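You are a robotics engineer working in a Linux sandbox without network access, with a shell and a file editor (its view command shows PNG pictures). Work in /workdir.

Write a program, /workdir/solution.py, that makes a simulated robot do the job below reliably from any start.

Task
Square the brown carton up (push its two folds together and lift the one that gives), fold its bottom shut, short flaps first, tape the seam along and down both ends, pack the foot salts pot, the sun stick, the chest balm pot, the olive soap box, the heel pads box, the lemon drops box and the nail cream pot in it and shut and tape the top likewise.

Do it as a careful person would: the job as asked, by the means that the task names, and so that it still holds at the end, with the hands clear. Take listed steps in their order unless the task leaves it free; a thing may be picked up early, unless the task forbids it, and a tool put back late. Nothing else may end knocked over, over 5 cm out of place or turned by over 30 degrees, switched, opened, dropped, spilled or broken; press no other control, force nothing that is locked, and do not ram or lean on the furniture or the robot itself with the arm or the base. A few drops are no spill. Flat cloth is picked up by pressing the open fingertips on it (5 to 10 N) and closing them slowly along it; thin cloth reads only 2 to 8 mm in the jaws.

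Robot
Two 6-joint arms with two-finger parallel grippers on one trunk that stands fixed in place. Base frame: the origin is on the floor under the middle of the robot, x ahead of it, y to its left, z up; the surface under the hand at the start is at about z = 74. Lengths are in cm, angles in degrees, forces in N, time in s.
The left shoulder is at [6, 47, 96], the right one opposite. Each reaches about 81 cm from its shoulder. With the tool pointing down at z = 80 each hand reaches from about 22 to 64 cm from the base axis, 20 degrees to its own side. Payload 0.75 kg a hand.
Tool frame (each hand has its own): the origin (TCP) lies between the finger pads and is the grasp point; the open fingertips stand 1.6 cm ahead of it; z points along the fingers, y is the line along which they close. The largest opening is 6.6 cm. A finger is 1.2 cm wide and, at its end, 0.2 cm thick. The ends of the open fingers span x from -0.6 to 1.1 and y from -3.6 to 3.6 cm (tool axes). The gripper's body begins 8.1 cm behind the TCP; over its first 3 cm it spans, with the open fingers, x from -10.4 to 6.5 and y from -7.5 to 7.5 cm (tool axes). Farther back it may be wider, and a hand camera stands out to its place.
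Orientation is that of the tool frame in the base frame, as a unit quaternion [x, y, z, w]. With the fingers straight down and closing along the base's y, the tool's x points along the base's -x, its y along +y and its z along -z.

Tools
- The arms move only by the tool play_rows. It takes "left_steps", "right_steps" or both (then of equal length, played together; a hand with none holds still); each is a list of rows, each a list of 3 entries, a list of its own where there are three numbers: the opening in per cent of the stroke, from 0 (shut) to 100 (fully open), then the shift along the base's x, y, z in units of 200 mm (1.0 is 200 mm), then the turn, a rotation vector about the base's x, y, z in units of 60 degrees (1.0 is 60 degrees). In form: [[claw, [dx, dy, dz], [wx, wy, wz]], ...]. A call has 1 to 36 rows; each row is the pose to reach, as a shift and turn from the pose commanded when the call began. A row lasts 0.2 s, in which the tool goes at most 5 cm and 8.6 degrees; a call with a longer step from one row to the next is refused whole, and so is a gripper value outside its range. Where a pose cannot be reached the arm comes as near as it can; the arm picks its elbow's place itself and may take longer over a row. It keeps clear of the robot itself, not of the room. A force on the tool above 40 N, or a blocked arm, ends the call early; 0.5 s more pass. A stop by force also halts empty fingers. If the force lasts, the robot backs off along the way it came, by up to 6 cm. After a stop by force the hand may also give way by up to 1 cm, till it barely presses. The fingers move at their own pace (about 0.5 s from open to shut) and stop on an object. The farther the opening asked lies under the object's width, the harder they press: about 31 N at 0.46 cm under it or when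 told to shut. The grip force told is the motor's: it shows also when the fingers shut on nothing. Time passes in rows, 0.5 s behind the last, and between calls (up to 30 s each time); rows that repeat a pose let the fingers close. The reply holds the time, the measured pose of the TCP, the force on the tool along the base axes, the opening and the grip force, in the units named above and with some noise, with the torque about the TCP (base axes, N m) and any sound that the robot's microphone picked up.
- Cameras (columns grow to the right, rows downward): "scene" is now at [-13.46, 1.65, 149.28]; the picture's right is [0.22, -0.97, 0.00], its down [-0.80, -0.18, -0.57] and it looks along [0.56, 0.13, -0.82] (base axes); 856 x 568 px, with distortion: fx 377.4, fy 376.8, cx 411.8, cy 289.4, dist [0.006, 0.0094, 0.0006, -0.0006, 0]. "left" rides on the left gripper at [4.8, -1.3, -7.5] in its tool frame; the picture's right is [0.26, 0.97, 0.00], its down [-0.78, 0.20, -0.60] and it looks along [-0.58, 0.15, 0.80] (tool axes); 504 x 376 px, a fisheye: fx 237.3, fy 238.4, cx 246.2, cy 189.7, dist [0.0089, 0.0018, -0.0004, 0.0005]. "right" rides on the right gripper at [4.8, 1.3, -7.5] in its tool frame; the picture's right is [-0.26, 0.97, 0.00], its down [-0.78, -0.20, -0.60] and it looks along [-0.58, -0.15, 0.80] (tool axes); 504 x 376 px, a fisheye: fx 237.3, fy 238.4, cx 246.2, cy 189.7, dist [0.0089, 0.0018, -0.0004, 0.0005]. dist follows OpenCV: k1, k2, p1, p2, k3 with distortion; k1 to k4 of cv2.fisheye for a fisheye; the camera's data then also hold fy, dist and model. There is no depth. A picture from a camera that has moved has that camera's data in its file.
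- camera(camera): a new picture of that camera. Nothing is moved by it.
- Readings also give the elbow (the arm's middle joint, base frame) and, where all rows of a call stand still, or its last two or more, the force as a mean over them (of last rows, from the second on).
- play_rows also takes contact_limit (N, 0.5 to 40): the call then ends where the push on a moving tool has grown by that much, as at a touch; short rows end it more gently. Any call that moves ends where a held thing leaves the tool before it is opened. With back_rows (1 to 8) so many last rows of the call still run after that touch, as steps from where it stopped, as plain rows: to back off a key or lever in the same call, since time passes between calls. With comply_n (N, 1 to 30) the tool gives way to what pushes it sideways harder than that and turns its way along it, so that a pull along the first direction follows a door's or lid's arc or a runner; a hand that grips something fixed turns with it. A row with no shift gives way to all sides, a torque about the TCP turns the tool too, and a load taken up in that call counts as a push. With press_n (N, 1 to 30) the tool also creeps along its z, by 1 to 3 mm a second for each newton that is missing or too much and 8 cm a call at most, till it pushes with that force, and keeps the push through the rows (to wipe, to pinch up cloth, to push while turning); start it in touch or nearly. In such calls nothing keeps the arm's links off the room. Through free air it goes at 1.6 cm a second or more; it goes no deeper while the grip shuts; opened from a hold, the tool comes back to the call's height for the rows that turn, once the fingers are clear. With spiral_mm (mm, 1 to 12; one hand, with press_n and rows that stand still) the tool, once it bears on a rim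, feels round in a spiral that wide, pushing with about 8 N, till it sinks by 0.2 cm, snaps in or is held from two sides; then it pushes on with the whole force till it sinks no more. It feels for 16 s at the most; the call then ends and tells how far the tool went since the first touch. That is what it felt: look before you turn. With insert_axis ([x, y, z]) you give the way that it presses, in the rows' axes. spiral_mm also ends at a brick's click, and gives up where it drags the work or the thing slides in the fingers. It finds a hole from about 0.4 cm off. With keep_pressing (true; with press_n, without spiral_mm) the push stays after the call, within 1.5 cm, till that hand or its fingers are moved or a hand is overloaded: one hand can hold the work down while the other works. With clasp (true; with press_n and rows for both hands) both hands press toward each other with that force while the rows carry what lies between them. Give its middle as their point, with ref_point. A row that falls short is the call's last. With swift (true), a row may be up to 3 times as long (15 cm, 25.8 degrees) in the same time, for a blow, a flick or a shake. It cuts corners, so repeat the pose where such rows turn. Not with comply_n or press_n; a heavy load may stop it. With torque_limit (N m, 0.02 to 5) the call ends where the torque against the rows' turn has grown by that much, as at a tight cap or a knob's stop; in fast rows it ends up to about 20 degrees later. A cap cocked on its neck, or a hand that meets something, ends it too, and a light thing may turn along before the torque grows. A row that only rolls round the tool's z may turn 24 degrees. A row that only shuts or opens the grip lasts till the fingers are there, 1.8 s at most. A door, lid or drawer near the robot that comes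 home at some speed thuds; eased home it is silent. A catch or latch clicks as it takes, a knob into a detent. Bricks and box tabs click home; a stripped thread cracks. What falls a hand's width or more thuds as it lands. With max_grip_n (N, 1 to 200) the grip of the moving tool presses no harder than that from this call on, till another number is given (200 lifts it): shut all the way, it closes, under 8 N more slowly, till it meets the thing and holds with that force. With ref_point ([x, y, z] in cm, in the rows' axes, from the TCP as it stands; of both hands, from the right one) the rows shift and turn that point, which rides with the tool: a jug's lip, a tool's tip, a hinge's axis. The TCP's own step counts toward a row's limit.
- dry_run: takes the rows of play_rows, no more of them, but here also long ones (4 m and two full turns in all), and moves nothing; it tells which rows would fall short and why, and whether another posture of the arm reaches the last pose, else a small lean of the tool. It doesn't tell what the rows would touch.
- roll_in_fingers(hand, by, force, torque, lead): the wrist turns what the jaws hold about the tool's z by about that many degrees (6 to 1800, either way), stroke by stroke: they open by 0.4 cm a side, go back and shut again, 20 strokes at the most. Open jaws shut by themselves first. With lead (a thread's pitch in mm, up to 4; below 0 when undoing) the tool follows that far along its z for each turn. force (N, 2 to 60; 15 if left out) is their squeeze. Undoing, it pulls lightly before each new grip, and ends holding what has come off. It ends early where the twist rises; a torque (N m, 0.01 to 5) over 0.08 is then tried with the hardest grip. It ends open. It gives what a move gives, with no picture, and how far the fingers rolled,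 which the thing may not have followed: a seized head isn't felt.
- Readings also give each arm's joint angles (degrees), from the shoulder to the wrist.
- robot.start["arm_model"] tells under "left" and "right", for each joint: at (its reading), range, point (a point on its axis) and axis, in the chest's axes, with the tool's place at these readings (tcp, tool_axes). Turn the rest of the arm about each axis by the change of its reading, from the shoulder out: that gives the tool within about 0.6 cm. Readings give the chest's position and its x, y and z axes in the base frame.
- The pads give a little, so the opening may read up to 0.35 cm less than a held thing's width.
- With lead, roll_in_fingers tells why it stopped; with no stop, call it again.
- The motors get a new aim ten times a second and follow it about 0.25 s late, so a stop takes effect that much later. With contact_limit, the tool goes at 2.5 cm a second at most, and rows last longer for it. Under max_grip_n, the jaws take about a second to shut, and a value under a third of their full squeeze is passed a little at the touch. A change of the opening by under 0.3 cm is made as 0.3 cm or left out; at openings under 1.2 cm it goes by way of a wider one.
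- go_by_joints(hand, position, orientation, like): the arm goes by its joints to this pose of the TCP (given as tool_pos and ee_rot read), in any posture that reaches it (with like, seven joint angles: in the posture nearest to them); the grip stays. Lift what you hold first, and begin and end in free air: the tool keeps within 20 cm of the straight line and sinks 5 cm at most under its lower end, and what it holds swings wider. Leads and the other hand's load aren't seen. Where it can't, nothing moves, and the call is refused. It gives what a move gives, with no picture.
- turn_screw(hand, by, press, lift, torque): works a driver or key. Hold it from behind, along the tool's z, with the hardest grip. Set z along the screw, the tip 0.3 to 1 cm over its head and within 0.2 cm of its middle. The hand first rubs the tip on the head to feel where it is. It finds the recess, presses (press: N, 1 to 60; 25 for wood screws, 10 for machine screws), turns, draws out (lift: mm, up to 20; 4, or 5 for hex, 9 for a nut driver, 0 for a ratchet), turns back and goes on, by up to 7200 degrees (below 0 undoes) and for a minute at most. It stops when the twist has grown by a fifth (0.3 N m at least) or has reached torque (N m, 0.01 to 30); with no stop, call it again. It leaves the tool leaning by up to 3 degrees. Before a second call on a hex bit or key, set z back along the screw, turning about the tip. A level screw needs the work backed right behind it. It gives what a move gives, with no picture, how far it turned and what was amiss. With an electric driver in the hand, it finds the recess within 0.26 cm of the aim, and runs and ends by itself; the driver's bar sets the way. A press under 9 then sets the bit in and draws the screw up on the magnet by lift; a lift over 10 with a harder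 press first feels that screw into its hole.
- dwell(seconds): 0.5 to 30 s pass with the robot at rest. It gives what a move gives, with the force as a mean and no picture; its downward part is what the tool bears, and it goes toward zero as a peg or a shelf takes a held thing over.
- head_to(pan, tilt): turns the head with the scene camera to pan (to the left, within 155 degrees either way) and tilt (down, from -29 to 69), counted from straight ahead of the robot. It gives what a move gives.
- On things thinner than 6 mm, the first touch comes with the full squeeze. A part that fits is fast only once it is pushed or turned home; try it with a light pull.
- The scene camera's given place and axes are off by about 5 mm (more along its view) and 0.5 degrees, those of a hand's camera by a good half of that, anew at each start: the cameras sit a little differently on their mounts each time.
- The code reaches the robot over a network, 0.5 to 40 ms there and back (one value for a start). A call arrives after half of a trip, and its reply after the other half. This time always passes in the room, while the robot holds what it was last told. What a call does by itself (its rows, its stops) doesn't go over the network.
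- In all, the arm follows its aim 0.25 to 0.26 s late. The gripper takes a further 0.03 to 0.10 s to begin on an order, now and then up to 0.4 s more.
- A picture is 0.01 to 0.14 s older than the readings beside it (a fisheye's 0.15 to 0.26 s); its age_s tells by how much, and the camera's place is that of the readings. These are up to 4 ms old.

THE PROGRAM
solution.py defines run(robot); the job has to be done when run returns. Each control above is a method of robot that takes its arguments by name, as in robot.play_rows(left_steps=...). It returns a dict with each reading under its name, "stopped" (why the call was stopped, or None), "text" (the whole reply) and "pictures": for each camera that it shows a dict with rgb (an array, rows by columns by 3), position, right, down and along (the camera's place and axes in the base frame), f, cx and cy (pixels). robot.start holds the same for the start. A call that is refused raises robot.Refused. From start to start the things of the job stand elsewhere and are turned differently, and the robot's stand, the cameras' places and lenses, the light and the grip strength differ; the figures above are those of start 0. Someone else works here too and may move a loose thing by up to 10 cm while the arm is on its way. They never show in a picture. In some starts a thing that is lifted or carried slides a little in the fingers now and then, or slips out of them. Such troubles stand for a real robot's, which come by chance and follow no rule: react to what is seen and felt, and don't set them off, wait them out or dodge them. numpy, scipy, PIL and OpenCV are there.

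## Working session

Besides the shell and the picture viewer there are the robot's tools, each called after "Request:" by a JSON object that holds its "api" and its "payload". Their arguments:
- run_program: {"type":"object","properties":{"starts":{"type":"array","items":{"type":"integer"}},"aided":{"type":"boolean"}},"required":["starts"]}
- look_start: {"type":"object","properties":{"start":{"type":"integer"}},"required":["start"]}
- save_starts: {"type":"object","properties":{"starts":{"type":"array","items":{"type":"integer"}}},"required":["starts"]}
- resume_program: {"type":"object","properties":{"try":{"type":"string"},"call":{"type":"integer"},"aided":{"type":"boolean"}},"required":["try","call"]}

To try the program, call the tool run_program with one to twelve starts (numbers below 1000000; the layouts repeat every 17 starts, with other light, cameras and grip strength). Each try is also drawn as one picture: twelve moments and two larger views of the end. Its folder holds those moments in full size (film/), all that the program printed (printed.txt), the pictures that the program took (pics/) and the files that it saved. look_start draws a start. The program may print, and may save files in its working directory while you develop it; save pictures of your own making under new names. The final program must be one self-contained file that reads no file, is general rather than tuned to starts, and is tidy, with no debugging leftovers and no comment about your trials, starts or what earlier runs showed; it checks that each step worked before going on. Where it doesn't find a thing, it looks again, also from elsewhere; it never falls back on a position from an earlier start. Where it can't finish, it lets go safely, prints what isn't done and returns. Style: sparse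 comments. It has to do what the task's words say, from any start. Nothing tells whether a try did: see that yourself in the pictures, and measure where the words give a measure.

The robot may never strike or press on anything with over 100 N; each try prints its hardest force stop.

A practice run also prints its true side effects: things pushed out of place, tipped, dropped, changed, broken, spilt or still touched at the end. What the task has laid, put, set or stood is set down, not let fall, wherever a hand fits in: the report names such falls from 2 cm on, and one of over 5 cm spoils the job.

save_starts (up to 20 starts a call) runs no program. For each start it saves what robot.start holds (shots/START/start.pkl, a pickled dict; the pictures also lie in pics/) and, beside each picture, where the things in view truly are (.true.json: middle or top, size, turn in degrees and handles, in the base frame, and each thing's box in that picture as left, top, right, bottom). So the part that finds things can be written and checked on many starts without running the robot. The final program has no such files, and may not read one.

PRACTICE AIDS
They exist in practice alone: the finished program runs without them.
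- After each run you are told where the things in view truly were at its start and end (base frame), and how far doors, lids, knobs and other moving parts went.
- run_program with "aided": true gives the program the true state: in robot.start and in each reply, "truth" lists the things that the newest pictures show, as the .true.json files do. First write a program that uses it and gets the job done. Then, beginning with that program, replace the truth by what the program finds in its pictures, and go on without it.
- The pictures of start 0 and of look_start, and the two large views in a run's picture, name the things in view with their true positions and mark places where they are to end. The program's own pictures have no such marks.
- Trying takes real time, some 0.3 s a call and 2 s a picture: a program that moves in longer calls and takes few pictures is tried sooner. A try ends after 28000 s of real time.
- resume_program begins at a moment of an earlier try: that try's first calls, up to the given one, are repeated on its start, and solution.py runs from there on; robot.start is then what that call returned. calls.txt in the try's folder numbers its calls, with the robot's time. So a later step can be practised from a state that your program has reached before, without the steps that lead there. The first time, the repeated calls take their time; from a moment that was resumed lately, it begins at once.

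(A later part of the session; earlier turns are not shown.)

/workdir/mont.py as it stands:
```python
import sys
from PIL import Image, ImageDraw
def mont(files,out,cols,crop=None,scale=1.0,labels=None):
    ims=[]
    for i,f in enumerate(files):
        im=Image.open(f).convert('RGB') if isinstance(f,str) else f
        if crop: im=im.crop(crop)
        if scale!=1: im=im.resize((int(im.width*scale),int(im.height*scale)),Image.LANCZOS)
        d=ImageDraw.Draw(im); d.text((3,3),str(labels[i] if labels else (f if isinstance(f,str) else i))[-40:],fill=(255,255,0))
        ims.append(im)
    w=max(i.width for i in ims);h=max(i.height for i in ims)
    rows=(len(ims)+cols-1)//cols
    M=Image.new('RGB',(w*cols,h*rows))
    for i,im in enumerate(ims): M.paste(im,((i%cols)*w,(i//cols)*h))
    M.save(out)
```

```bash
cd /workdir && ls && ls src && cat src/a_geom.py && cat src/b_arm.py
```

```text
L.py
e1.py
e2.py
k1.py
k10.py
k11.py
k12.py
k13.py
k14.py
k2.py
k3.py
k4.py
k5.py
k6.py
k7.py
k8.py
k9.py
kin.py
lib0.py
mk.py
mk2.py
mont.py
pics
res.txt
runs
shots
solution.py
src
start0
sv.py
tools.py
v
a_geom.py
b_arm.py
c_space.py
dev.py
"""Squares up, folds, tapes, packs and seals a carton with two soft arms. Units: cm, degrees, N."""
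import math
from collections import namedtuple

import cv2
import numpy as np
from scipy.spatial.transform import Rotation

SIDE = {'left': 1, 'right': -1}
X, Y, Z = np.eye(3)
Pose = namedtuple('Pose', 'p R grip push', defaults=(None, None))


class Failed(Exception):
    pass


# ---------------------------------------------------------------- geometry

def vec(*a):
    return np.array(a, float)


def unit(v):
    return np.asarray(v, float) / np.linalg.norm(v)


def sin(a):
    return np.sin(np.radians(a))


def cos(a):
    return np.cos(np.radians(a))


def atan(y, x):
    return np.degrees(np.arctan2(y, x))


def wrap(a, period=360):
    return (a + period / 2) % period - period / 2


def turn(rotvec):
    return Rotation.from_rotvec(np.radians(rotvec)).as_matrix()


def turn_of(R):
    return np.degrees(Rotation.from_matrix(R).as_rotvec())


def rx(a):
    c, s = cos(a), sin(a)
    return np.array([[1, 0, 0], [0, c, -s], [0, s, c]])


def ry(a):
    c, s = cos(a), sin(a)
    return np.array([[c, 0, s], [0, 1, 0], [-s, 0, c]])


def rz(a):
    c, s = cos(a), sin(a)
    return np.array([[c, -s, 0], [s, c, 0], [0, 0, 1]])


def frame(z, y):
    z = unit(z)
    y = unit(y - z * (y @ z))
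    return np.column_stack([np.cross(y, z), y, z])


DOWN = frame(-Z, Y)
TIP = 1.6


def tip_at(point, R, grip=None, push=None):
    return Pose(np.asarray(point, float) - TIP * R[:, 2], R, grip, push)


def shifted(pose, by):
    return pose._replace(p=pose.p + by)


# ---------------------------------------------------------------- arms

LOW = vec(-175, -104, 14, -175, -105, -175)
HIGH = vec(175, 70, 178, 175, 126, 175)
FRICTION = vec(.13, .66, .38, .15, .18, .2)
STIFFNESS = np.radians(vec(80, 80, 80, 40, 40, 10))
STROKE = 6.59
SPEED, SPIN = 3.5, 7.5


def forward(side, q):
    """Tool position, tool axes and the six joints' axes and places."""
    k = -SIDE[side]
    R0 = rz(k * q[0])
    R1 = R0 @ ry(q[1])
    R2 = R1 @ ry(q[2])
    R3 = R2 @ rz(k * q[3])
    R5 = R3 @ ry(q[4]) @ rz(k * q[5])
    shoulder = vec(6, -47 * k, 96)
    elbow = shoulder + R1 @ vec(5.955, 0, 30)
    wrist = elbow + 30 * R2[:, 2]
    axes = np.array([k * Z, R0[:, 1], R0[:, 1], k * R2[:, 2], R3[:, 1], k * R5[:, 2]])
    return wrist + 20 * R5[:, 2], R5, axes, np.array([shoulder, shoulder, elbow, wrist, wrist, wrist])


def postures(side, p, R):
    """The joint angles that reach a pose, with the wrist bent either way."""
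    w = p - 20 * R[:, 2] - vec(6, 47 * SIDE[side], 96)
    upper, fore = 30.585, 30.0
    c = (w @ w - upper ** 2 - fore ** 2) / (2 * upper * fore)
    if c > 1:
        return []
    bend = math.degrees(math.acos(max(-1, c)))
    q0 = atan(w[1], w[0])
    q1 = atan(math.hypot(w[0], w[1]), w[2]) - atan(fore * sin(bend), upper + fore * cos(bend)) - 11.22
    q2 = bend + 11.22
    M = (rz(q0) @ ry(q1 + q2)).T @ R
    q3, q4, q5 = atan(M[1, 2], M[0, 2]), atan(math.hypot(M[0, 2], M[1, 2]), M[2, 2]), atan(M[2, 1], -M[2, 0])
    k = -SIDE[side]
    return [vec(k * q0, q1, q2, wrap(k * q3 + flip), sign * q4, wrap(k * q5 + flip))
            for sign, flip in ((1, 0), (-1, 180))]


def room(q):
    return min((q - LOW).min(), (HIGH - q).min())


def inverse(side, p, R, near, least=0):
    found = [q for q in postures(side, p, R) if room(q) > least]
    return min(found, key=lambda q: np.abs(q - near).max(), default=None)


def leeway(side, q, way):
    """How far the joints stay from their ends, and from a sudden flip, along poses that follow the posture q."""
    least = room(q)
    here = Pose(*forward(side, q)[:2])
    for pose in way:
        n = steps_between(here.p, here.R, pose.p, pose.R, SPEED, SPIN)
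        for i in range(n):
            step = between(here, pose, (i + 1) / n)
            following = inverse(side, step.p, step.R, q, -180)
            if following is None:
                return -99
            least, q = min(least, room(following), 60 - np.abs(following - q).max()), following
        here = pose
    return least


class Arm:
    """One arm. Its commands lead the wanted pose by the sag, friction and push that the soft joints need."""

    def __init__(self, side, reading):
        self.side = side
        self.bias = np.zeros(6)
        self.load = None
        self.read(reading)
        self.grip = self.opening
        self.restart()

    def read(self, reading):
        self.p = vec(*reading[self.side + '_tool_pos'])
        self.R = Rotation.from_quat(reading[self.side + '_ee_rot']).as_matrix()
        self.opening = reading[self.side + '_opening']
        self.joints = np.delete(vec(*reading[self.side + '_joint angles']), 2)

    def restart(self):
        self.sent = self.p, self.R
        self.aim = Pose(self.p, self.R)
        self.q = self.measured()
        self.slip = np.zeros(6)

    def measured(self):
        q = inverse(self.side, self.p, self.R, self.joints, -20)
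        return self.joints if q is None else q

    @property
    def tip(self):
        return self.p + TIP * self.R[:, 2]

    def give(self, q, force, point):
        """How far the joints yield to a force on a point of the tool."""
        p, R, axes, places = forward(self.side, q)
        return np.cross(axes, p + R @ point - places) @ force / 100 / STIFFNESS

    def sag(self, q):
        sag = self.bias + vec(0, .026 * (q[1] - 8), .25, 0, 0, 0)
        return sag if self.load is None else sag + self.give(q, -self.load[0] * Z, self.load[1])

    def command(self, pose):
        q = inverse(self.side, pose.p, pose.R, self.q, -3)
        if q is None:
            raise Failed(f'the {self.side} arm does not reach {pose.p.round()}')
        self.slip = np.clip(self.slip + (q - self.q) / .25, -1, 1)
        self.q, self.aim = q, pose
        if pose.grip is not None:
            self.grip = pose.grip
        lead = FRICTION * self.slip - self.sag(q)
        if pose.push is not None:
            lead += self.give(q, *pose.push)
        return (*forward(self.side, q + lead)[:2], self.grip)

    def learn(self):
        """In free air: takes the error that is left into the bias, and returns it in cm."""
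        error = self.measured() - self.q
        if np.abs(error).max() < 6:
            self.bias += error
            self.slip = np.where(np.abs(error) > .15, -np.sign(error), self.slip)
        return np.linalg.norm(self.p - self.aim.p)


def between(a, b, t):
    push = None
    if a.push is not None or b.push is not None:
        f0, f1 = (np.zeros(3) if e.push is None else e.push[0] for e in (a, b))
        push = f0 + (f1 - f0) * t, (b.push or a.push)[1]
    return Pose(a.p + (b.p - a.p) * t, turn(turn_of(b.R @ a.R.T) * t) @ a.R, b.grip, push)


def pushing(pose):
    return 0 if pose.push is None else np.linalg.norm(pose.push[0])


def steps_between(p0, R0, p1, R1, speed, spin):
    return max(1, math.ceil(max(np.linalg.norm(p1 - p0) / speed, np.linalg.norm(turn_of(R1 @ R0.T)) / spin) - 1e-6))


class Body:
    def __init__(self, robot):
        self.robot = robot
        self.arms = {side: Arm(side, robot.start) for side in SIDE}
        self.left, self.right = self.arms['left'], self.arms['right']
        self.sounds = []

    def take(self, reply):
        cut_short = bool(reply['stopped']) or any('out of reach' in key for key in reply)
        for arm in self.arms.values():
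            arm.read(reply)
            if cut_short:
                arm.restart()
        self.sounds += str(reply.get('heard') or '').replace(',', ' ').split()
        return not cut_short

    def go(self, speed=SPEED, spin=SPIN, hold=0, options=None, **ways):
        """Moves through poses, given for left, right or both. Ways of equal length keep step."""
        ways = {s: [w] if isinstance(w, Pose) else list(w) for s, w in ways.items()}
        counts = {s: [max(steps_between(a.p, a.R, b.p, b.R, speed, spin), math.ceil((pushing(b) - pushing(a)) / 2))
                      for a, b in zip([self.arms[s].aim] + w, w)] for s, w in ways.items()}
        if len({len(w) for w in ways.values()}) == 1:
            counts = dict.fromkeys(ways, np.max(list(counts.values()), 0))
        poses = {s: [between(a, b, (i + 1) / n) if i + 1 < n else b
                     for a, b, n in zip([self.arms[s].aim] + w, w, counts[s]) for i in range(n)]
                 for s, w in ways.items()}
        for s, way in poses.items():
            for pose in way:
                if not any(room(q) > -3 for q in postures(s, pose.p, pose.R)):
                    raise Failed(f'the {s} arm does not reach {pose.p.round()}')
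        last = {s: self.arms[s].sent for s in ways}
        rows = []
        for i in range(max(map(len, poses.values())) + hold):
            now = {s: self.arms[s].command(w[min(i, len(w) - 1)]) for s, w in poses.items()}
            n = max(steps_between(*last[s][:2], *now[s][:2], 4.9, 8.4) for s in now)
            rows += [{s: between(Pose(*last[s][:2]), Pose(*now[s]), (j + 1) / n) for s in now} for j in range(n)]
            last = now
        for i in range(0, len(rows), 36):
            if not self.play(rows[i:i + 36], options or {}):
                return False
        return True

    def play(self, rows, options):
        steps = {}
        for side in rows[0]:
            p, R = self.arms[side].sent
            steps[side + '_steps'] = [[float(np.clip(100 * r[side].grip / STROKE, 0, 100)),
                                       ((r[side].p - p) / 20).tolist(),
                                       (turn_of(r[side].R @ R.T) / 60).tolist()] for r in rows]
        reply = self.robot.play_rows(**steps, **options)
        for side, row in rows[-1].items():
            self.arms[side].sent = row.p, row.R
        return self.take(reply)

    def settle(self, *sides, within=.2):
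        for _ in range(2):
            off = [s for s in sides if self.arms[s].learn() > within]
            if not off:
                break
            self.go(**{s: self.arms[s].aim for s in off})

    def swing(self, side, pose, ahead=()):
        """Goes to a pose with the joints turning evenly, into the posture that suits the poses ahead."""
        arm = self.arms[side]
        options = [(min(leeway(side, q, ahead), 15) - np.abs(q - arm.q).max() / 40, q)
                   for q in postures(side, pose.p, pose.R) if room(q) > 0]
        if not options:
            raise Failed(f'the {side} arm does not reach {pose.p.round()}')
        goal = max(options, key=lambda option: option[0])[1]
        if np.abs(goal - arm.q).max() > 30:
            arm.bias = np.zeros(6)
        if goal[4] * arm.q[4] < 0 or min(abs(goal[4]), abs(arm.q[4])) < 8:
            self.take(self.robot.go_by_joints(hand=side, position=pose.p.tolist(), like=np.insert(goal, 2, 0).tolist(),
                                              orientation=Rotation.from_matrix(pose.R).as_quat().tolist()))
            arm.restart()
            arm.sent = pose.p, pose.R
            return self.go(**{side: pose})
        n = max(1, math.ceil(np.abs(goal - arm.q).max() / 8))
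        while True:
            way = [Pose(*forward(side, q)[:2], pose.grip) for q in np.linspace(arm.q, goal, n + 1)]
            if all(steps_between(a.p, a.R, b.p, b.R, SPEED, SPIN) == 1 for a, b in zip(way, way[1:])):
                return self.go(**{side: way[1:]})
            n += 1

    def picture(self, camera):
        return self.robot.camera(camera=camera)['pictures'][camera]
```

```bash
cd /workdir && cat src/c_space.py && cat src/dev.py && cat mk2.py && cat e2.py && cat L.py
```

```text
# ---------------------------------------------------------------- clearance

TABLE, BOARD = 74.0, 74.9
Block = namedtuple('Block', 'centre axes half')
FURNITURE = [Block(vec(50, 0, 64.9), np.eye(3), vec(60, 100, 10)), Block(vec(-1.5, 0, 73.3), np.eye(3), vec(20, 70, 10))]
PALM = np.array([(x, y, -9.6, 1.5) for x in (-1, 1) for y in np.linspace(-5.8, 5.8, 6)] +
                [(3, 0, -9.6, 1.6), (5.1, 0, -8.4, 1.9), (-5, 0, -13.5, 1.6), (-8.4, 0, -12, 2.5), (-10, 0, -13.3, 2.5),
                 (0, 0, -13, 3.2), (0, 0, -16.5, 3.4), (0, 0, -20, 3.8)])


def finger_balls(grip):
    rows = [(x * (.5 + .13 * d), s * (grip / 2 + .1 + .2 * d), TIP - d, .1 + .2 * d)
            for d in (.1, 1, 2, 3.2, 4.6, 6.4) for s in (1, -1) for x in (1, -1)]
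    return np.array(rows)


def hand_balls(pose, grip, fingers=True):
    """The hand as balls: their middles and radii."""
    balls = np.vstack([PALM, finger_balls(grip)]) if fingers else PALM
    return pose.p + balls[:, :3] @ pose.R.T, balls[:, 3]


def arm_balls(side, q, grip, fingers=True):
    p, R, _, places = forward(side, q)
    middles, radii = hand_balls(Pose(p, R), grip, fingers)
    return np.vstack([middles, np.linspace(places[2], places[3], 8)]), np.r_[radii, np.full(8, 4.0)]


def gap(balls, blocks):
    least = np.inf
    for block in blocks:
        d = np.abs((balls[0] - block.centre) @ block.axes) - block.half
        least = min(least, (np.linalg.norm(np.maximum(d, 0), axis=1) + np.minimum(d.max(1), 0) - balls[1]).min())
    return least


def gap_between(a, b):
    return (np.linalg.norm(a[0][:, None] - b[0], axis=2) - a[1][:, None] - b[1]).min()


# ---------------------------------------------------------------- cameras

def lens(side):
    """A hand camera's place and axes (right, down, along) in the tool frame."""
    k = SIDE[side]
    u, _, v = np.linalg.svd(np.column_stack([(.26 * k, .97, 0), (-.78, .2 * k, -.6), (-.58, .15 * k, .8)]))
    return vec(4.8, -1.3 * k, -7.5), u @ v


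class View:
    def __init__(self, picture):
        self.rgb = picture['rgb']
        self.p = vec(*picture['position'])
        u, _, v = np.linalg.svd(np.column_stack([picture[k] for k in ('right', 'down', 'along')]))
        self.R = u @ v
        self.focal = vec(picture['f'], picture['fy'])
        self.middle = vec(picture['cx'], picture['cy'])
        self.dist = vec(*picture['dist'])
        self.fisheye = picture['model'] == 'fisheye'

    def project(self, points):
        x, y, z = np.moveaxis((np.asarray(points, float) - self.p) @ self.R, -1, 0)
        k = self.dist
        if self.fisheye:
            r = np.hypot(x, y) + 1e-9
            t = np.arctan2(r, z)
            s = t * (1 + t ** 2 * (k[0] + t ** 2 * (k[1] + t ** 2 * (k[2] + t ** 2 * k[3])))) / r
            u, v = x * s, y * s
        else:
            x, y = x / np.maximum(z, 1e-3), y / np.maximum(z, 1e-3)
            r2 = np.minimum(x * x + y * y, 4)
            s = 1 + r2 * (k[0] + r2 * (k[1] + r2 * k[4]))
            u = x * s + 2 * k[2] * x * y + k[3] * (r2 + 2 * x * x)
            v = y * s + k[2] * (r2 + 2 * y * y) + 2 * k[3] * x * y
        return np.stack([u, v], -1) * self.focal + self.middle

    def rays(self, pixels):
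        K = np.array([[self.focal[0], 0, self.middle[0]], [0, self.focal[1], self.middle[1]], [0, 0, 1]])
        undo = cv2.fisheye.undistortPoints if self.fisheye else cv2.undistortPoints
        flat = undo(np.asarray(pixels, float).reshape(-1, 1, 2), K, self.dist)[:, 0]
        return np.column_stack([flat, np.ones(len(flat))]) @ self.R.T

    def on_level(self, pixels, z):
        d = self.rays(pixels)
        return self.p + d * ((z - self.p[2]) / d[:, 2:])
import pickle, base64, zlib
np.set_printoptions(precision=2, suppress=True, linewidth=160)
def fm(v, n=1): return '(' + ','.join(f'{x:.{n}f}' for x in v) + ')'
class Spy:
    """dev wrapper: keeps the newest truth, logs everything"""
    def __init__(s, robot): s._r = robot; s.start = robot.start; s.Refused = robot.Refused; s.T = {}; s.last = robot.start; s.n = CALL0; s.tag = ''; s.note(robot.start)
    def note(s, r):
        if r.get('truth'): s.T = {t['name'].replace('brown carton ', ''): t for t in r['truth']}
        if 'time_s' in r: s.last = r
    def __getattr__(s, k):
        f = getattr(s._r, k)
        def g(**a):
            r = f(**a); s.n += 1; s.note(r)
            if r.get('stopped'): print('STOP', s.n, r['stopped'][:80])
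            for key in r:
                if 'reach' in key: print('SHORT', s.n, key[:10], r[key])
            if k == 'camera':
                c = r['pictures'][a['camera']]
                with open('shots.pkl', 'ab') as o: pickle.dump((s.n, s.tag, a['camera'], {**c, 'rgb': cv2.imencode('.png', c['rgb'])[1]}, r.get('truth'), {k: v for k, v in s.last.items() if k not in ('pictures', 'text', 'truth')}), o)
            return r
        return g
def save(obj, name):
    b = obj if isinstance(obj, Body) else obj.body
    r = b.robot; b.robot = None
    def flat(o):
        if isinstance(o, Pose): return ('#Pose', [flat(x) for x in o])
        if type(o).__module__ == Body.__module__: return ('#' + type(o).__name__, {k: flat(v) for k, v in o.__dict__.items() if k not in ('left', 'right') or not isinstance(v, Arm)})
        if isinstance(o, dict): return {k: flat(v) for k, v in o.items()}
        if isinstance(o, (list, tuple)): return type(o)(flat(x) for x in o)
        return o
    pickle.dump((r.n, flat(obj)), open(f'ck_{name}.pkl', 'wb')); b.robot = r
def restore(blob, robot):
    def un(o):
        if isinstance(o, tuple) and len(o) == 2 and isinstance(o[0], str) and o[0][:1] == '#':
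            if o[0] == '#Pose': return Pose(*[un(x) for x in o[1]])
            x = object.__new__(globals()[o[0][1:]]); x.__dict__.update({k: un(v) for k, v in o[1].items()}); return x
        if isinstance(o, dict): return {k: un(v) for k, v in o.items()}
        if isinstance(o, (list, tuple)): return type(o)(un(x) for x in o)
        return o
    obj = un(pickle.loads(zlib.decompress(base64.b64decode(blob)))[1])
    b = obj if isinstance(obj, Body) else obj.body
    b.robot = robot; b.left, b.right = b.arms['left'], b.arms['right']
    if b is not obj: obj.left, obj.right = b.left, b.right
    return obj
def flaps(b):
    return ' '.join(f"{''.join(w[0] for w in n.split()[:2])}={t['now']:.0f}" for n, t in sorted(b.robot.T.items()) if 'flap' in n)
def tbox(b, end='bottom'):
    T = b.robot.T; P = {k: vec(*T[f'{k} {end} flap']['pivot']) for k in ('left', 'right', 'front', 'back') if f'{k} {end} flap' in T}
    if 'left' in P and 'right' in P: c = (P['left'] + P['right']) / 2; n = unit((P['left'] - P['right']) * vec(1, 1, 0))
    else: c = (P['front'] + P['back']) / 2 - .4 * Z; n = unit(np.cross(Z, P['back'] - P['front']))
    return c, n * np.sign(n @ vec(-.5, 1, 0))
def guntrue(b):
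    t = b.robot.T['red tape gun']; h = vec(*t['handles'][0]); d = unit(vec(*t['centre']) - h)
    w = unit(np.cross(d, -b.right.R[:, 1])); u = turn(-10.2 * w) @ d; G = np.column_stack([u, np.cross(w, u), w])
    return h + 23.5 * u - 3.3 * G[:, 1], G
import sys,glob,pickle,base64,zlib
# mk2.py [run checkpoint]: solution.py = src/[a-z]_*.py + dev.py + e2.py
src=''.join(open(f).read() for f in sorted(glob.glob('src/[a-y]_*.py')))
st='STATE=None\nCALL0=0\nFROM=None\n'
if len(sys.argv)>2:
    run=glob.glob(f'runs/{sys.argv[1].zfill(3)}*')[0]; raw=open(f'{run}/ck_{sys.argv[2]}.pkl','rb').read(); n=pickle.loads(raw)[0]
    st=f'STATE={base64.b64encode(zlib.compress(raw))!r}\nCALL0={n}\nFROM={sys.argv[2]!r}\n'; print('resume',run[5:],n)
open('solution.py','w').write(src+open('src/dev.py').read()+st+open('e2.py').read())
def run(robot):
    robot=Spy(robot); b=Body(robot); rng=np.random.default_rng(5); robot.head_to(pan=0,tilt=50)
    c=vec(*robot.T['packing board']['centre'])
    park={h:Pose(vec(30,45*k,106),DOWN,6.5) for h,k in SIDE.items()}
    for h in SIDE: b.swing(h,park[h])
    b.picture('scene')
    high=[Block(vec(50,0,64.9),np.eye(3),vec(80,100,20))]
    for h,k in SIDE.items():
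        a=b.arms[h]; cp,C=lens(h); n=0
        while n<22:
            az=-k*60+rng.uniform(-70,70); pitch=rng.uniform(15,100); z=vec(cos(pitch)*cos(az),cos(pitch)*sin(az),-sin(pitch))
            R=frame(z,np.cross(Z,vec(cos(az),sin(az),0)))@rz(rng.uniform(-180,180))
            look=R@C@unit(vec(rng.uniform(-.3,.3),-.25,1))
            if look[2]>-.55: continue
            eye=c+vec(rng.uniform(-5,5),rng.uniform(-8,8),0)+look*rng.uniform(22,34)/look[2]; P=Pose(eye-R@cp,R,6.5)
            Q=[q for q in postures(h,P.p,P.R) if room(q)>15 and abs(q[4])>12]
            if not Q: continue
            q=min(Q,key=lambda q:np.abs(q-a.q).max())
            if q[4]*a.q[4]<0 or np.abs(q-a.q).max()>150: continue
            if min(gap(arm_balls(h,x,6.5),high) for x in np.linspace(a.q,q,12))<1.5: continue
            b.swing(h,P); b.go(**{h:P}); robot.tag=f'{h}{n}'; b.picture(h); n+=1
            if n==14:
                b.swing(h,park[h]); P=Pose(vec(36,25*k,108),frame(vec(.3,-.8*k,-.25),vec(-k,-.3,0)*-1),6.5); q=[q for q in postures(h,P.p,P.R) if q[4]<0][0]
                b.take(robot.go_by_joints(hand=h,position=P.p.tolist(),orientation=Rotation.from_matrix(P.R).as_quat().tolist(),like=np.insert(q,2,0).tolist())); a.restart(); print(h,a.joints,q)
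        b.go(**{h:shifted(a.aim,3*Z)}); b.swing(h,park[h])
import glob
exec(''.join(open(f).read() for f in sorted(glob.glob('/workdir/src/[a-y]_*.py'))))
CALL0=0
exec(open('/workdir/src/dev.py').read())
from PIL import Image
from mont import mont
def shots(run):
    run=glob.glob(f'/workdir/runs/{str(run).zfill(3)}*')[0]; out=[]
    with open(run+'/shots.pkl','rb') as f:
        while True:
            try: n,tag,cam,c,tr,r=pickle.load(f)
            except EOFError: return out
            c['rgb']=cv2.imdecode(c['rgb'],1); out.append((n,tag,cam,c,tr,r))
import tools
def view(S,target=(36,-9,92),f=700,w=504,h=376,cols=3):
    mont([tools.upright(s[3],list(target),f=f,w=w,h=h) if s[2]=='scene' else Image.fromarray(s[3]['rgb']).resize((w,h)) for s in S],'/workdir/v/a.png',cols,labels=[f'{s[0]} {s[1]}' for s in S])
HAND=np.array([(0,3.6,1.6),(0,-3.6,1.6)]+[(x,y,z) for x in (-2.5,2.5) for y in (-7.5,7.5) for z in (-8.1,-11)]+[(6.5,y,z) for y in (-2,2) for z in (-7.5,-11)]+[(-10.4,y,z) for y in (-3,3) for z in (-9,-15)]+[(x,y,-20) for x in (-4,4) for y in (-4,4)])
def clear(P):
    W=P.p+HAND@P.R.T; plat=np.maximum(W[:,0]-18.5,W[:,2]-83.3).min()
    return min(plat,(W[2:,2]-74.9).min())
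def track(side,way,q=None,first=None):
    Q=[]
    for P in way:
        S=postures(side,P.p,P.R)
        if not S: return None
        q=(S[first or 0] if q is None else min(S,key=lambda s:np.abs(s-q).max())); Q.append(q)
    return np.array(Q)
def marg(side,way):
    best=-99
    for f in (0,1):
        Q=track(side,way,first=f)
        if Q is not None: best=max(best,min(min(room(q) for q in Q),60-np.abs(np.diff(Q,axis=0)).max() if len(Q)>1 else 99))
    return best
def yawn(y): return vec(-sin(y),cos(y),0)
```

Request:
{"api": "run_program", "payload": {"starts": [3,5,8], "aided": true}}

```text
start 3: the program ran to its end; ended at 212 s after 146 calls; force stops 0; side effects: none; picture: runs/062_start3/film.png
truly, at the start (base frame, cm): foot salts pot middle [63.8, 16.5, 77.7], turned -75.0 degrees; brown carton inside top [36.1, 1.3, 82.7], turned -88.0 degrees; sun stick middle [45.9, -31.3, 78.8], turned -70.0 degrees; chest balm pot middle [45.6, 22.1, 77.0], turned -33.0 degrees; olive soap box middle [37.2, 29.0, 78.6], turned -160.0 degrees; heel pads box middle [58.2, -21.8, 78.4], turned 118.0 degrees; lemon drops box middle [31.8, -27.7, 77.9], turned 34.0 degrees; nail cream pot middle [31.4, 22.3, 77.4], turned 12.0 degrees; brown carton back bottom flap middle [32.2, -13.8, 76.0], turned to 0.0 degrees (shut 90.0, open 0.0); brown carton back wall middle [41.1, -13.5, 76.0], turned to 178.0 degrees (shut 90.0, open 0.0); packing board middle [40.8, -6.1, 74.4], turned -88.0 degrees; brown carton front bottom flap middle [31.7, 1.2, 75.1], turned to 0.0 degrees (shut 90.0, open 0.0); brown carton back top flap middle [50.0, -13.3, 76.0], turned to 0.0 degrees (shut 90.0, open 0.0); brown carton left bottom flap middle [32.0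, 4.7, 75.7], turned to 0.0 degrees (shut 90.0, open 0.0); brown carton left wall middle [40.5, 4.9, 75.7], turned to 2.0 degrees (shut 90.0, open 0.0); brown carton front top flap middle [49.5, 1.7, 75.1], turned to 0.0 degrees (shut 90.0, open 0.0)
truly, at the end (base frame, cm): foot salts pot middle [63.8, 16.5, 77.7], turned -75.0 degrees; brown carton inside top [36.1, 1.3, 82.7], turned -88.0 degrees; sun stick middle [45.9, -31.3, 78.8], turned -70.0 degrees; chest balm pot middle [45.6, 22.1, 77.0], turned -33.0 degrees; olive soap box middle [37.2, 29.0, 78.6], turned -160.0 degrees; heel pads box middle [58.2, -21.8, 78.4], turned 118.0 degrees; lemon drops box middle [31.8, -27.7, 77.9], turned 34.0 degrees; nail cream pot middle [31.4, 22.3, 77.4], turned 12.0 degrees; red tape gun middle [43.4, -45.0, 77.8], turned 2.0 degrees; brown carton right wall middle [41.2, -17.1, 75.3], turned to 2.0 degrees (shut 90.0, open 0.0); brown carton back bottom flap middle [32.2, -13.8, 76.0], turned to 0.0 degrees (shut 90.0, open 0.0); brown carton back wall middle [41.1, -13.5, 76.0], turned to 178.0 degrees (shut 90.0, open 0.0)
truly, parts that move: brown carton back bottom flap turns from 90 (shut) to 0 (open) degrees: 0 at the start, 0 to 0 on the way, 0 at the end; brown carton back wall turns from 90 (shut) to 0 (open) degrees: 178 at the start, 178 to 178 on the way, 178 at the end; brown carton front bottom flap turns from 90 (shut) to 0 (open) degrees: 0 at the start, 0 to 0 on the way, 0 at the end; brown carton back top flap turns from 90 (shut) to 0 (open) degrees: 0 at the start, 0 to 0 on the way, 0 at the end; brown carton left bottom flap turns from 90 (shut) to 0 (open) degrees: 0 at the start, 0 to 0 on the way, 0 at the end; brown carton left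 wall turns from 90 (shut) to 0 (open) degrees: 2 at the start, 2 to 2 on the way, 2 at the end; brown carton front top flap turns from 90 (shut) to 0 (open) degrees: 0 at the start, 0 to 0 on the way, 0 at the end; brown carton left top flap turns from 90 (shut) to 0 (open) degrees: 0 at the start, 0 to 0 on the way, 0 at the end
left [ 10.1 -17.9 133.2 -93.4 -55.6  69. ] [  9.82 -17.87 133.05 -93.3  -56.03  69.2 ]
right [ 10.1 -17.9 133.9 -93.5 -55.5  69. ] [  9.82 -17.87 133.05 -93.3  -56.03  69.2 ]

start 5: the program ran to its end; ended at 208 s after 146 calls; force stops 0; side effects: none; picture: runs/062_start5/film.png
truly, at the start (base frame, cm): brown carton middle [41.3, 10.5, 75.1], turned -89.0 degrees; foot salts pot middle [55.7, 35.1, 78.6], turned -176.0 degrees; brown carton inside top [36.8, 10.4, 82.7], turned -89.0 degrees; sun stick middle [57.9, -1.1, 78.8], turned 156.0 degrees; chest balm pot middle [57.7, 21.5, 77.0], turned 74.0 degrees; olive soap box middle [32.0, 35.4, 78.6], turned -146.0 degrees; heel pads box middle [51.1, -19.1, 78.4], turned -47.0 degrees; lemon drops box middle [41.5, -21.5, 77.9], turned 69.0 degrees; nail cream pot middle [43.6, 31.5, 77.4], turned 128.0 degrees; brown carton back bottom flap middle [32.7, -4.6, 76.0], turned to 0.0 degrees (shut 90.0, open 0.0); brown carton back wall middle [41.6, -4.5, 76.0], turned to 178.0 degrees (shut 90.0, open 0.0); packing board middle [41.5, 3.0, 74.4], turned -89.0 degrees; brown carton back top flap middle [50.5, -4.3, 76.0], turned to 0.0 degrees (shut 90.0, open 0.0); brown carton front bottom flap middle [32.4, 10.3, 75.1], turned to 0.0 degrees (shut 90.0, open 0.0); brown carton left bottom flap middle [32.7, 13.9, 75.7], turned to 0.0 degrees (shut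 90.0, open 0.0); brown carton left wall middle [41.2, 14.0, 75.7], turned to 2.0 degrees (shut 90.0, open 0.0)
truly, at the end (base frame, cm): foot salts pot middle [55.7, 35.1, 78.6], turned -176.0 degrees; brown carton inside top [36.8, 10.4, 82.7], turned -89.0 degrees; sun stick middle [57.9, -1.1, 78.8], turned 156.0 degrees; chest balm pot middle [57.7, 21.5, 77.0], turned 74.0 degrees; olive soap box middle [32.0, 35.4, 78.6], turned -146.0 degrees; heel pads box middle [51.1, -19.1, 78.4], turned -47.0 degrees; lemon drops box middle [41.5, -21.5, 77.9], turned 69.0 degrees; nail cream pot middle [43.6, 31.5, 77.4], turned 128.0 degrees; red tape gun middle [43.6, -35.9, 77.8], turned 1.0 degrees; brown carton left bottom flap middle [32.7, 13.9, 75.7], turned to 0.0 degrees (shut 90.0, open 0.0); brown carton left wall middle [41.2, 14.0, 75.7], turned to 2.0 degrees (shut 90.0, open 0.0)
truly, parts that move: brown carton back bottom flap turns from 90 (shut) to 0 (open) degrees: 0 at the start, 0 to 0 on the way, 0 at the end; brown carton back wall turns from 90 (shut) to 0 (open) degrees: 178 at the start, 178 to 178 on the way, 178 at the end; brown carton back top flap turns from 90 (shut) to 0 (open) degrees: 0 at the start, 0 to 0 on the way, 0 at the end; brown carton front bottom flap turns from 90 (shut) to 0 (open) degrees: 0 at the start, 0 to 0 on the way, 0 at the end; brown carton left bottom flap turns from 90 (shut) to 0 (open) degrees: 0 at the start, 0 to 0 on the way, 0 at the end; brown carton left wall turns from 90 (shut) to 0 (open) degrees: 2 at the start, 2 to 2 on the way, 2 at the end; brown carton left top flap turns from 90 (shut) to 0 (open) degrees: 0 at the start, 0 to 0 on the way, 0 at the end; brown carton front top flap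 turns from 90 (shut) to 0 (open) degrees: 0 at the start, 0 to 0 on the way, 0 at the end
left [ 10.  -16.9 133.1 -93.3 -55.8  68.9] [  9.82 -17.87 133.05 -93.3  -56.03  69.2 ]
right [ 10.  -17.7 133.  -93.6 -55.6  69.1] [  9.82 -17.87 133.05 -93.3  -56.03  69.2 ]

start 8: the program ran to its end; ended at 215 s after 146 calls; force stops 1, the hardest at 40 N; side effects: none; picture: runs/062_start8/film.png
truly, at the start (base frame, cm): foot salts pot middle [64.7, 23.3, 77.7], turned 23.0 degrees; brown carton inside top [36.6, 6.1, 82.7], turned -89.0 degrees; sun stick middle [55.3, -23.6, 78.8], turned -44.0 degrees; chest balm pot middle [57.1, 0.1, 77.0], turned -83.0 degrees; olive soap box middle [39.2, 20.6, 78.6], turned -152.0 degrees; heel pads box middle [66.7, -36.7, 77.5], turned 65.0 degrees; lemon drops box middle [29.4, -25.5, 77.9], turned 26.0 degrees; nail cream pot middle [37.3, 30.8, 77.4], turned 126.0 degrees; brown carton left bottom flap middle [32.5, 9.5, 75.7], turned to 0.0 degrees (shut 90.0, open 0.0); brown carton back bottom flap middle [32.5, -9.0, 76.0], turned to 0.0 degrees (shut 90.0, open 0.0); brown carton left wall middle [41.0, 9.7, 75.7], turned to 2.0 degrees (shut 90.0, open 0.0); brown carton front bottom flap middle [32.2, 6.0, 75.1], turned to 0.0 degrees (shut 90.0, open 0.0); brown carton back wall middle [41.3, -8.8, 76.0], turned to 178.0 degrees (shut 90.0, open 0.0); brown carton left top flap middle [49.5, 9.8, 75.7], turned to 0.0 degrees (shut 90.0, open 0.0); packing board middle [41.2, -1.3, 74.4], turned -89.0 degrees; brown carton back top flap middle [50.2, -8.7, 76.0], turned to 0.0 degrees (shut 90.0, open 0.0)
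truly, at the end (base frame, cm): foot salts pot middle [64.7, 23.3, 77.7], turned 23.0 degrees; brown carton inside top [36.6, 6.1, 82.7], turned -89.0 degrees; sun stick middle [55.3, -23.6, 78.8], turned -44.0 degrees; chest balm pot middle [57.1, 0.1, 77.0], turned -83.0 degrees; olive soap box middle [39.2, 20.6, 78.6], turned -152.0 degrees; heel pads box middle [66.7, -36.7, 77.5], turned 65.0 degrees; lemon drops box middle [29.4, -25.5, 77.9], turned 26.0 degrees; nail cream pot middle [37.3, 30.8, 77.4], turned 126.0 degrees; red tape gun middle [43.2, -40.3, 77.8], turned 1.0 degrees; brown carton right bottom flap middle [32.9, -12.5, 75.3], turned to -0.0 degrees (shut 90.0, open 0.0)
truly, parts that move: brown carton left bottom flap turns from 90 (shut) to 0 (open) degrees: 0 at the start, 0 to 0 on the way, 0 at the end; brown carton back bottom flap turns from 90 (shut) to 0 (open) degrees: 0 at the start, 0 to 0 on the way, 0 at the end; brown carton left wall turns from 90 (shut) to 0 (open) degrees: 2 at the start, 2 to 2 on the way, 2 at the end; brown carton front bottom flap turns from 90 (shut) to 0 (open) degrees: 0 at the start, 0 to 0 on the way, 0 at the end; brown carton back wall turns from 90 (shut) to 0 (open) degrees: 178 at the start, 178 to 178 on the way, 178 at the end; brown carton left top flap turns from 90 (shut) to 0 (open) degrees: 0 at the start, 0 to 0 on the way, 0 at the end; brown carton back top flap turns from 90 (shut) to 0 (open) degrees: 0 at the start, 0 to 0 on the way, 0 at the end; brown carton front top flap turns from 90 (shut) to 0 (open) degrees: 0 at the start, 0 to 0 on the way, 0 at the end
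left [ 10.  -16.9 133.3 -93.  -55.6  68.5] [  9.82 -17.87 133.05 -93.3  -56.03  69.2 ]
STOP 70 stopped in row 10 (left hand): the arm was blocked (upper arm on something outsi
STOP 73 stopped in row 1 (left hand): the force on the tool passed its limit at 40 N (th
right [ 10.1 -17.9 133.2 -93.2 -55.5  68.9] [  9.82 -17.87 133.05 -93.3  -56.03  69.2 ]
```

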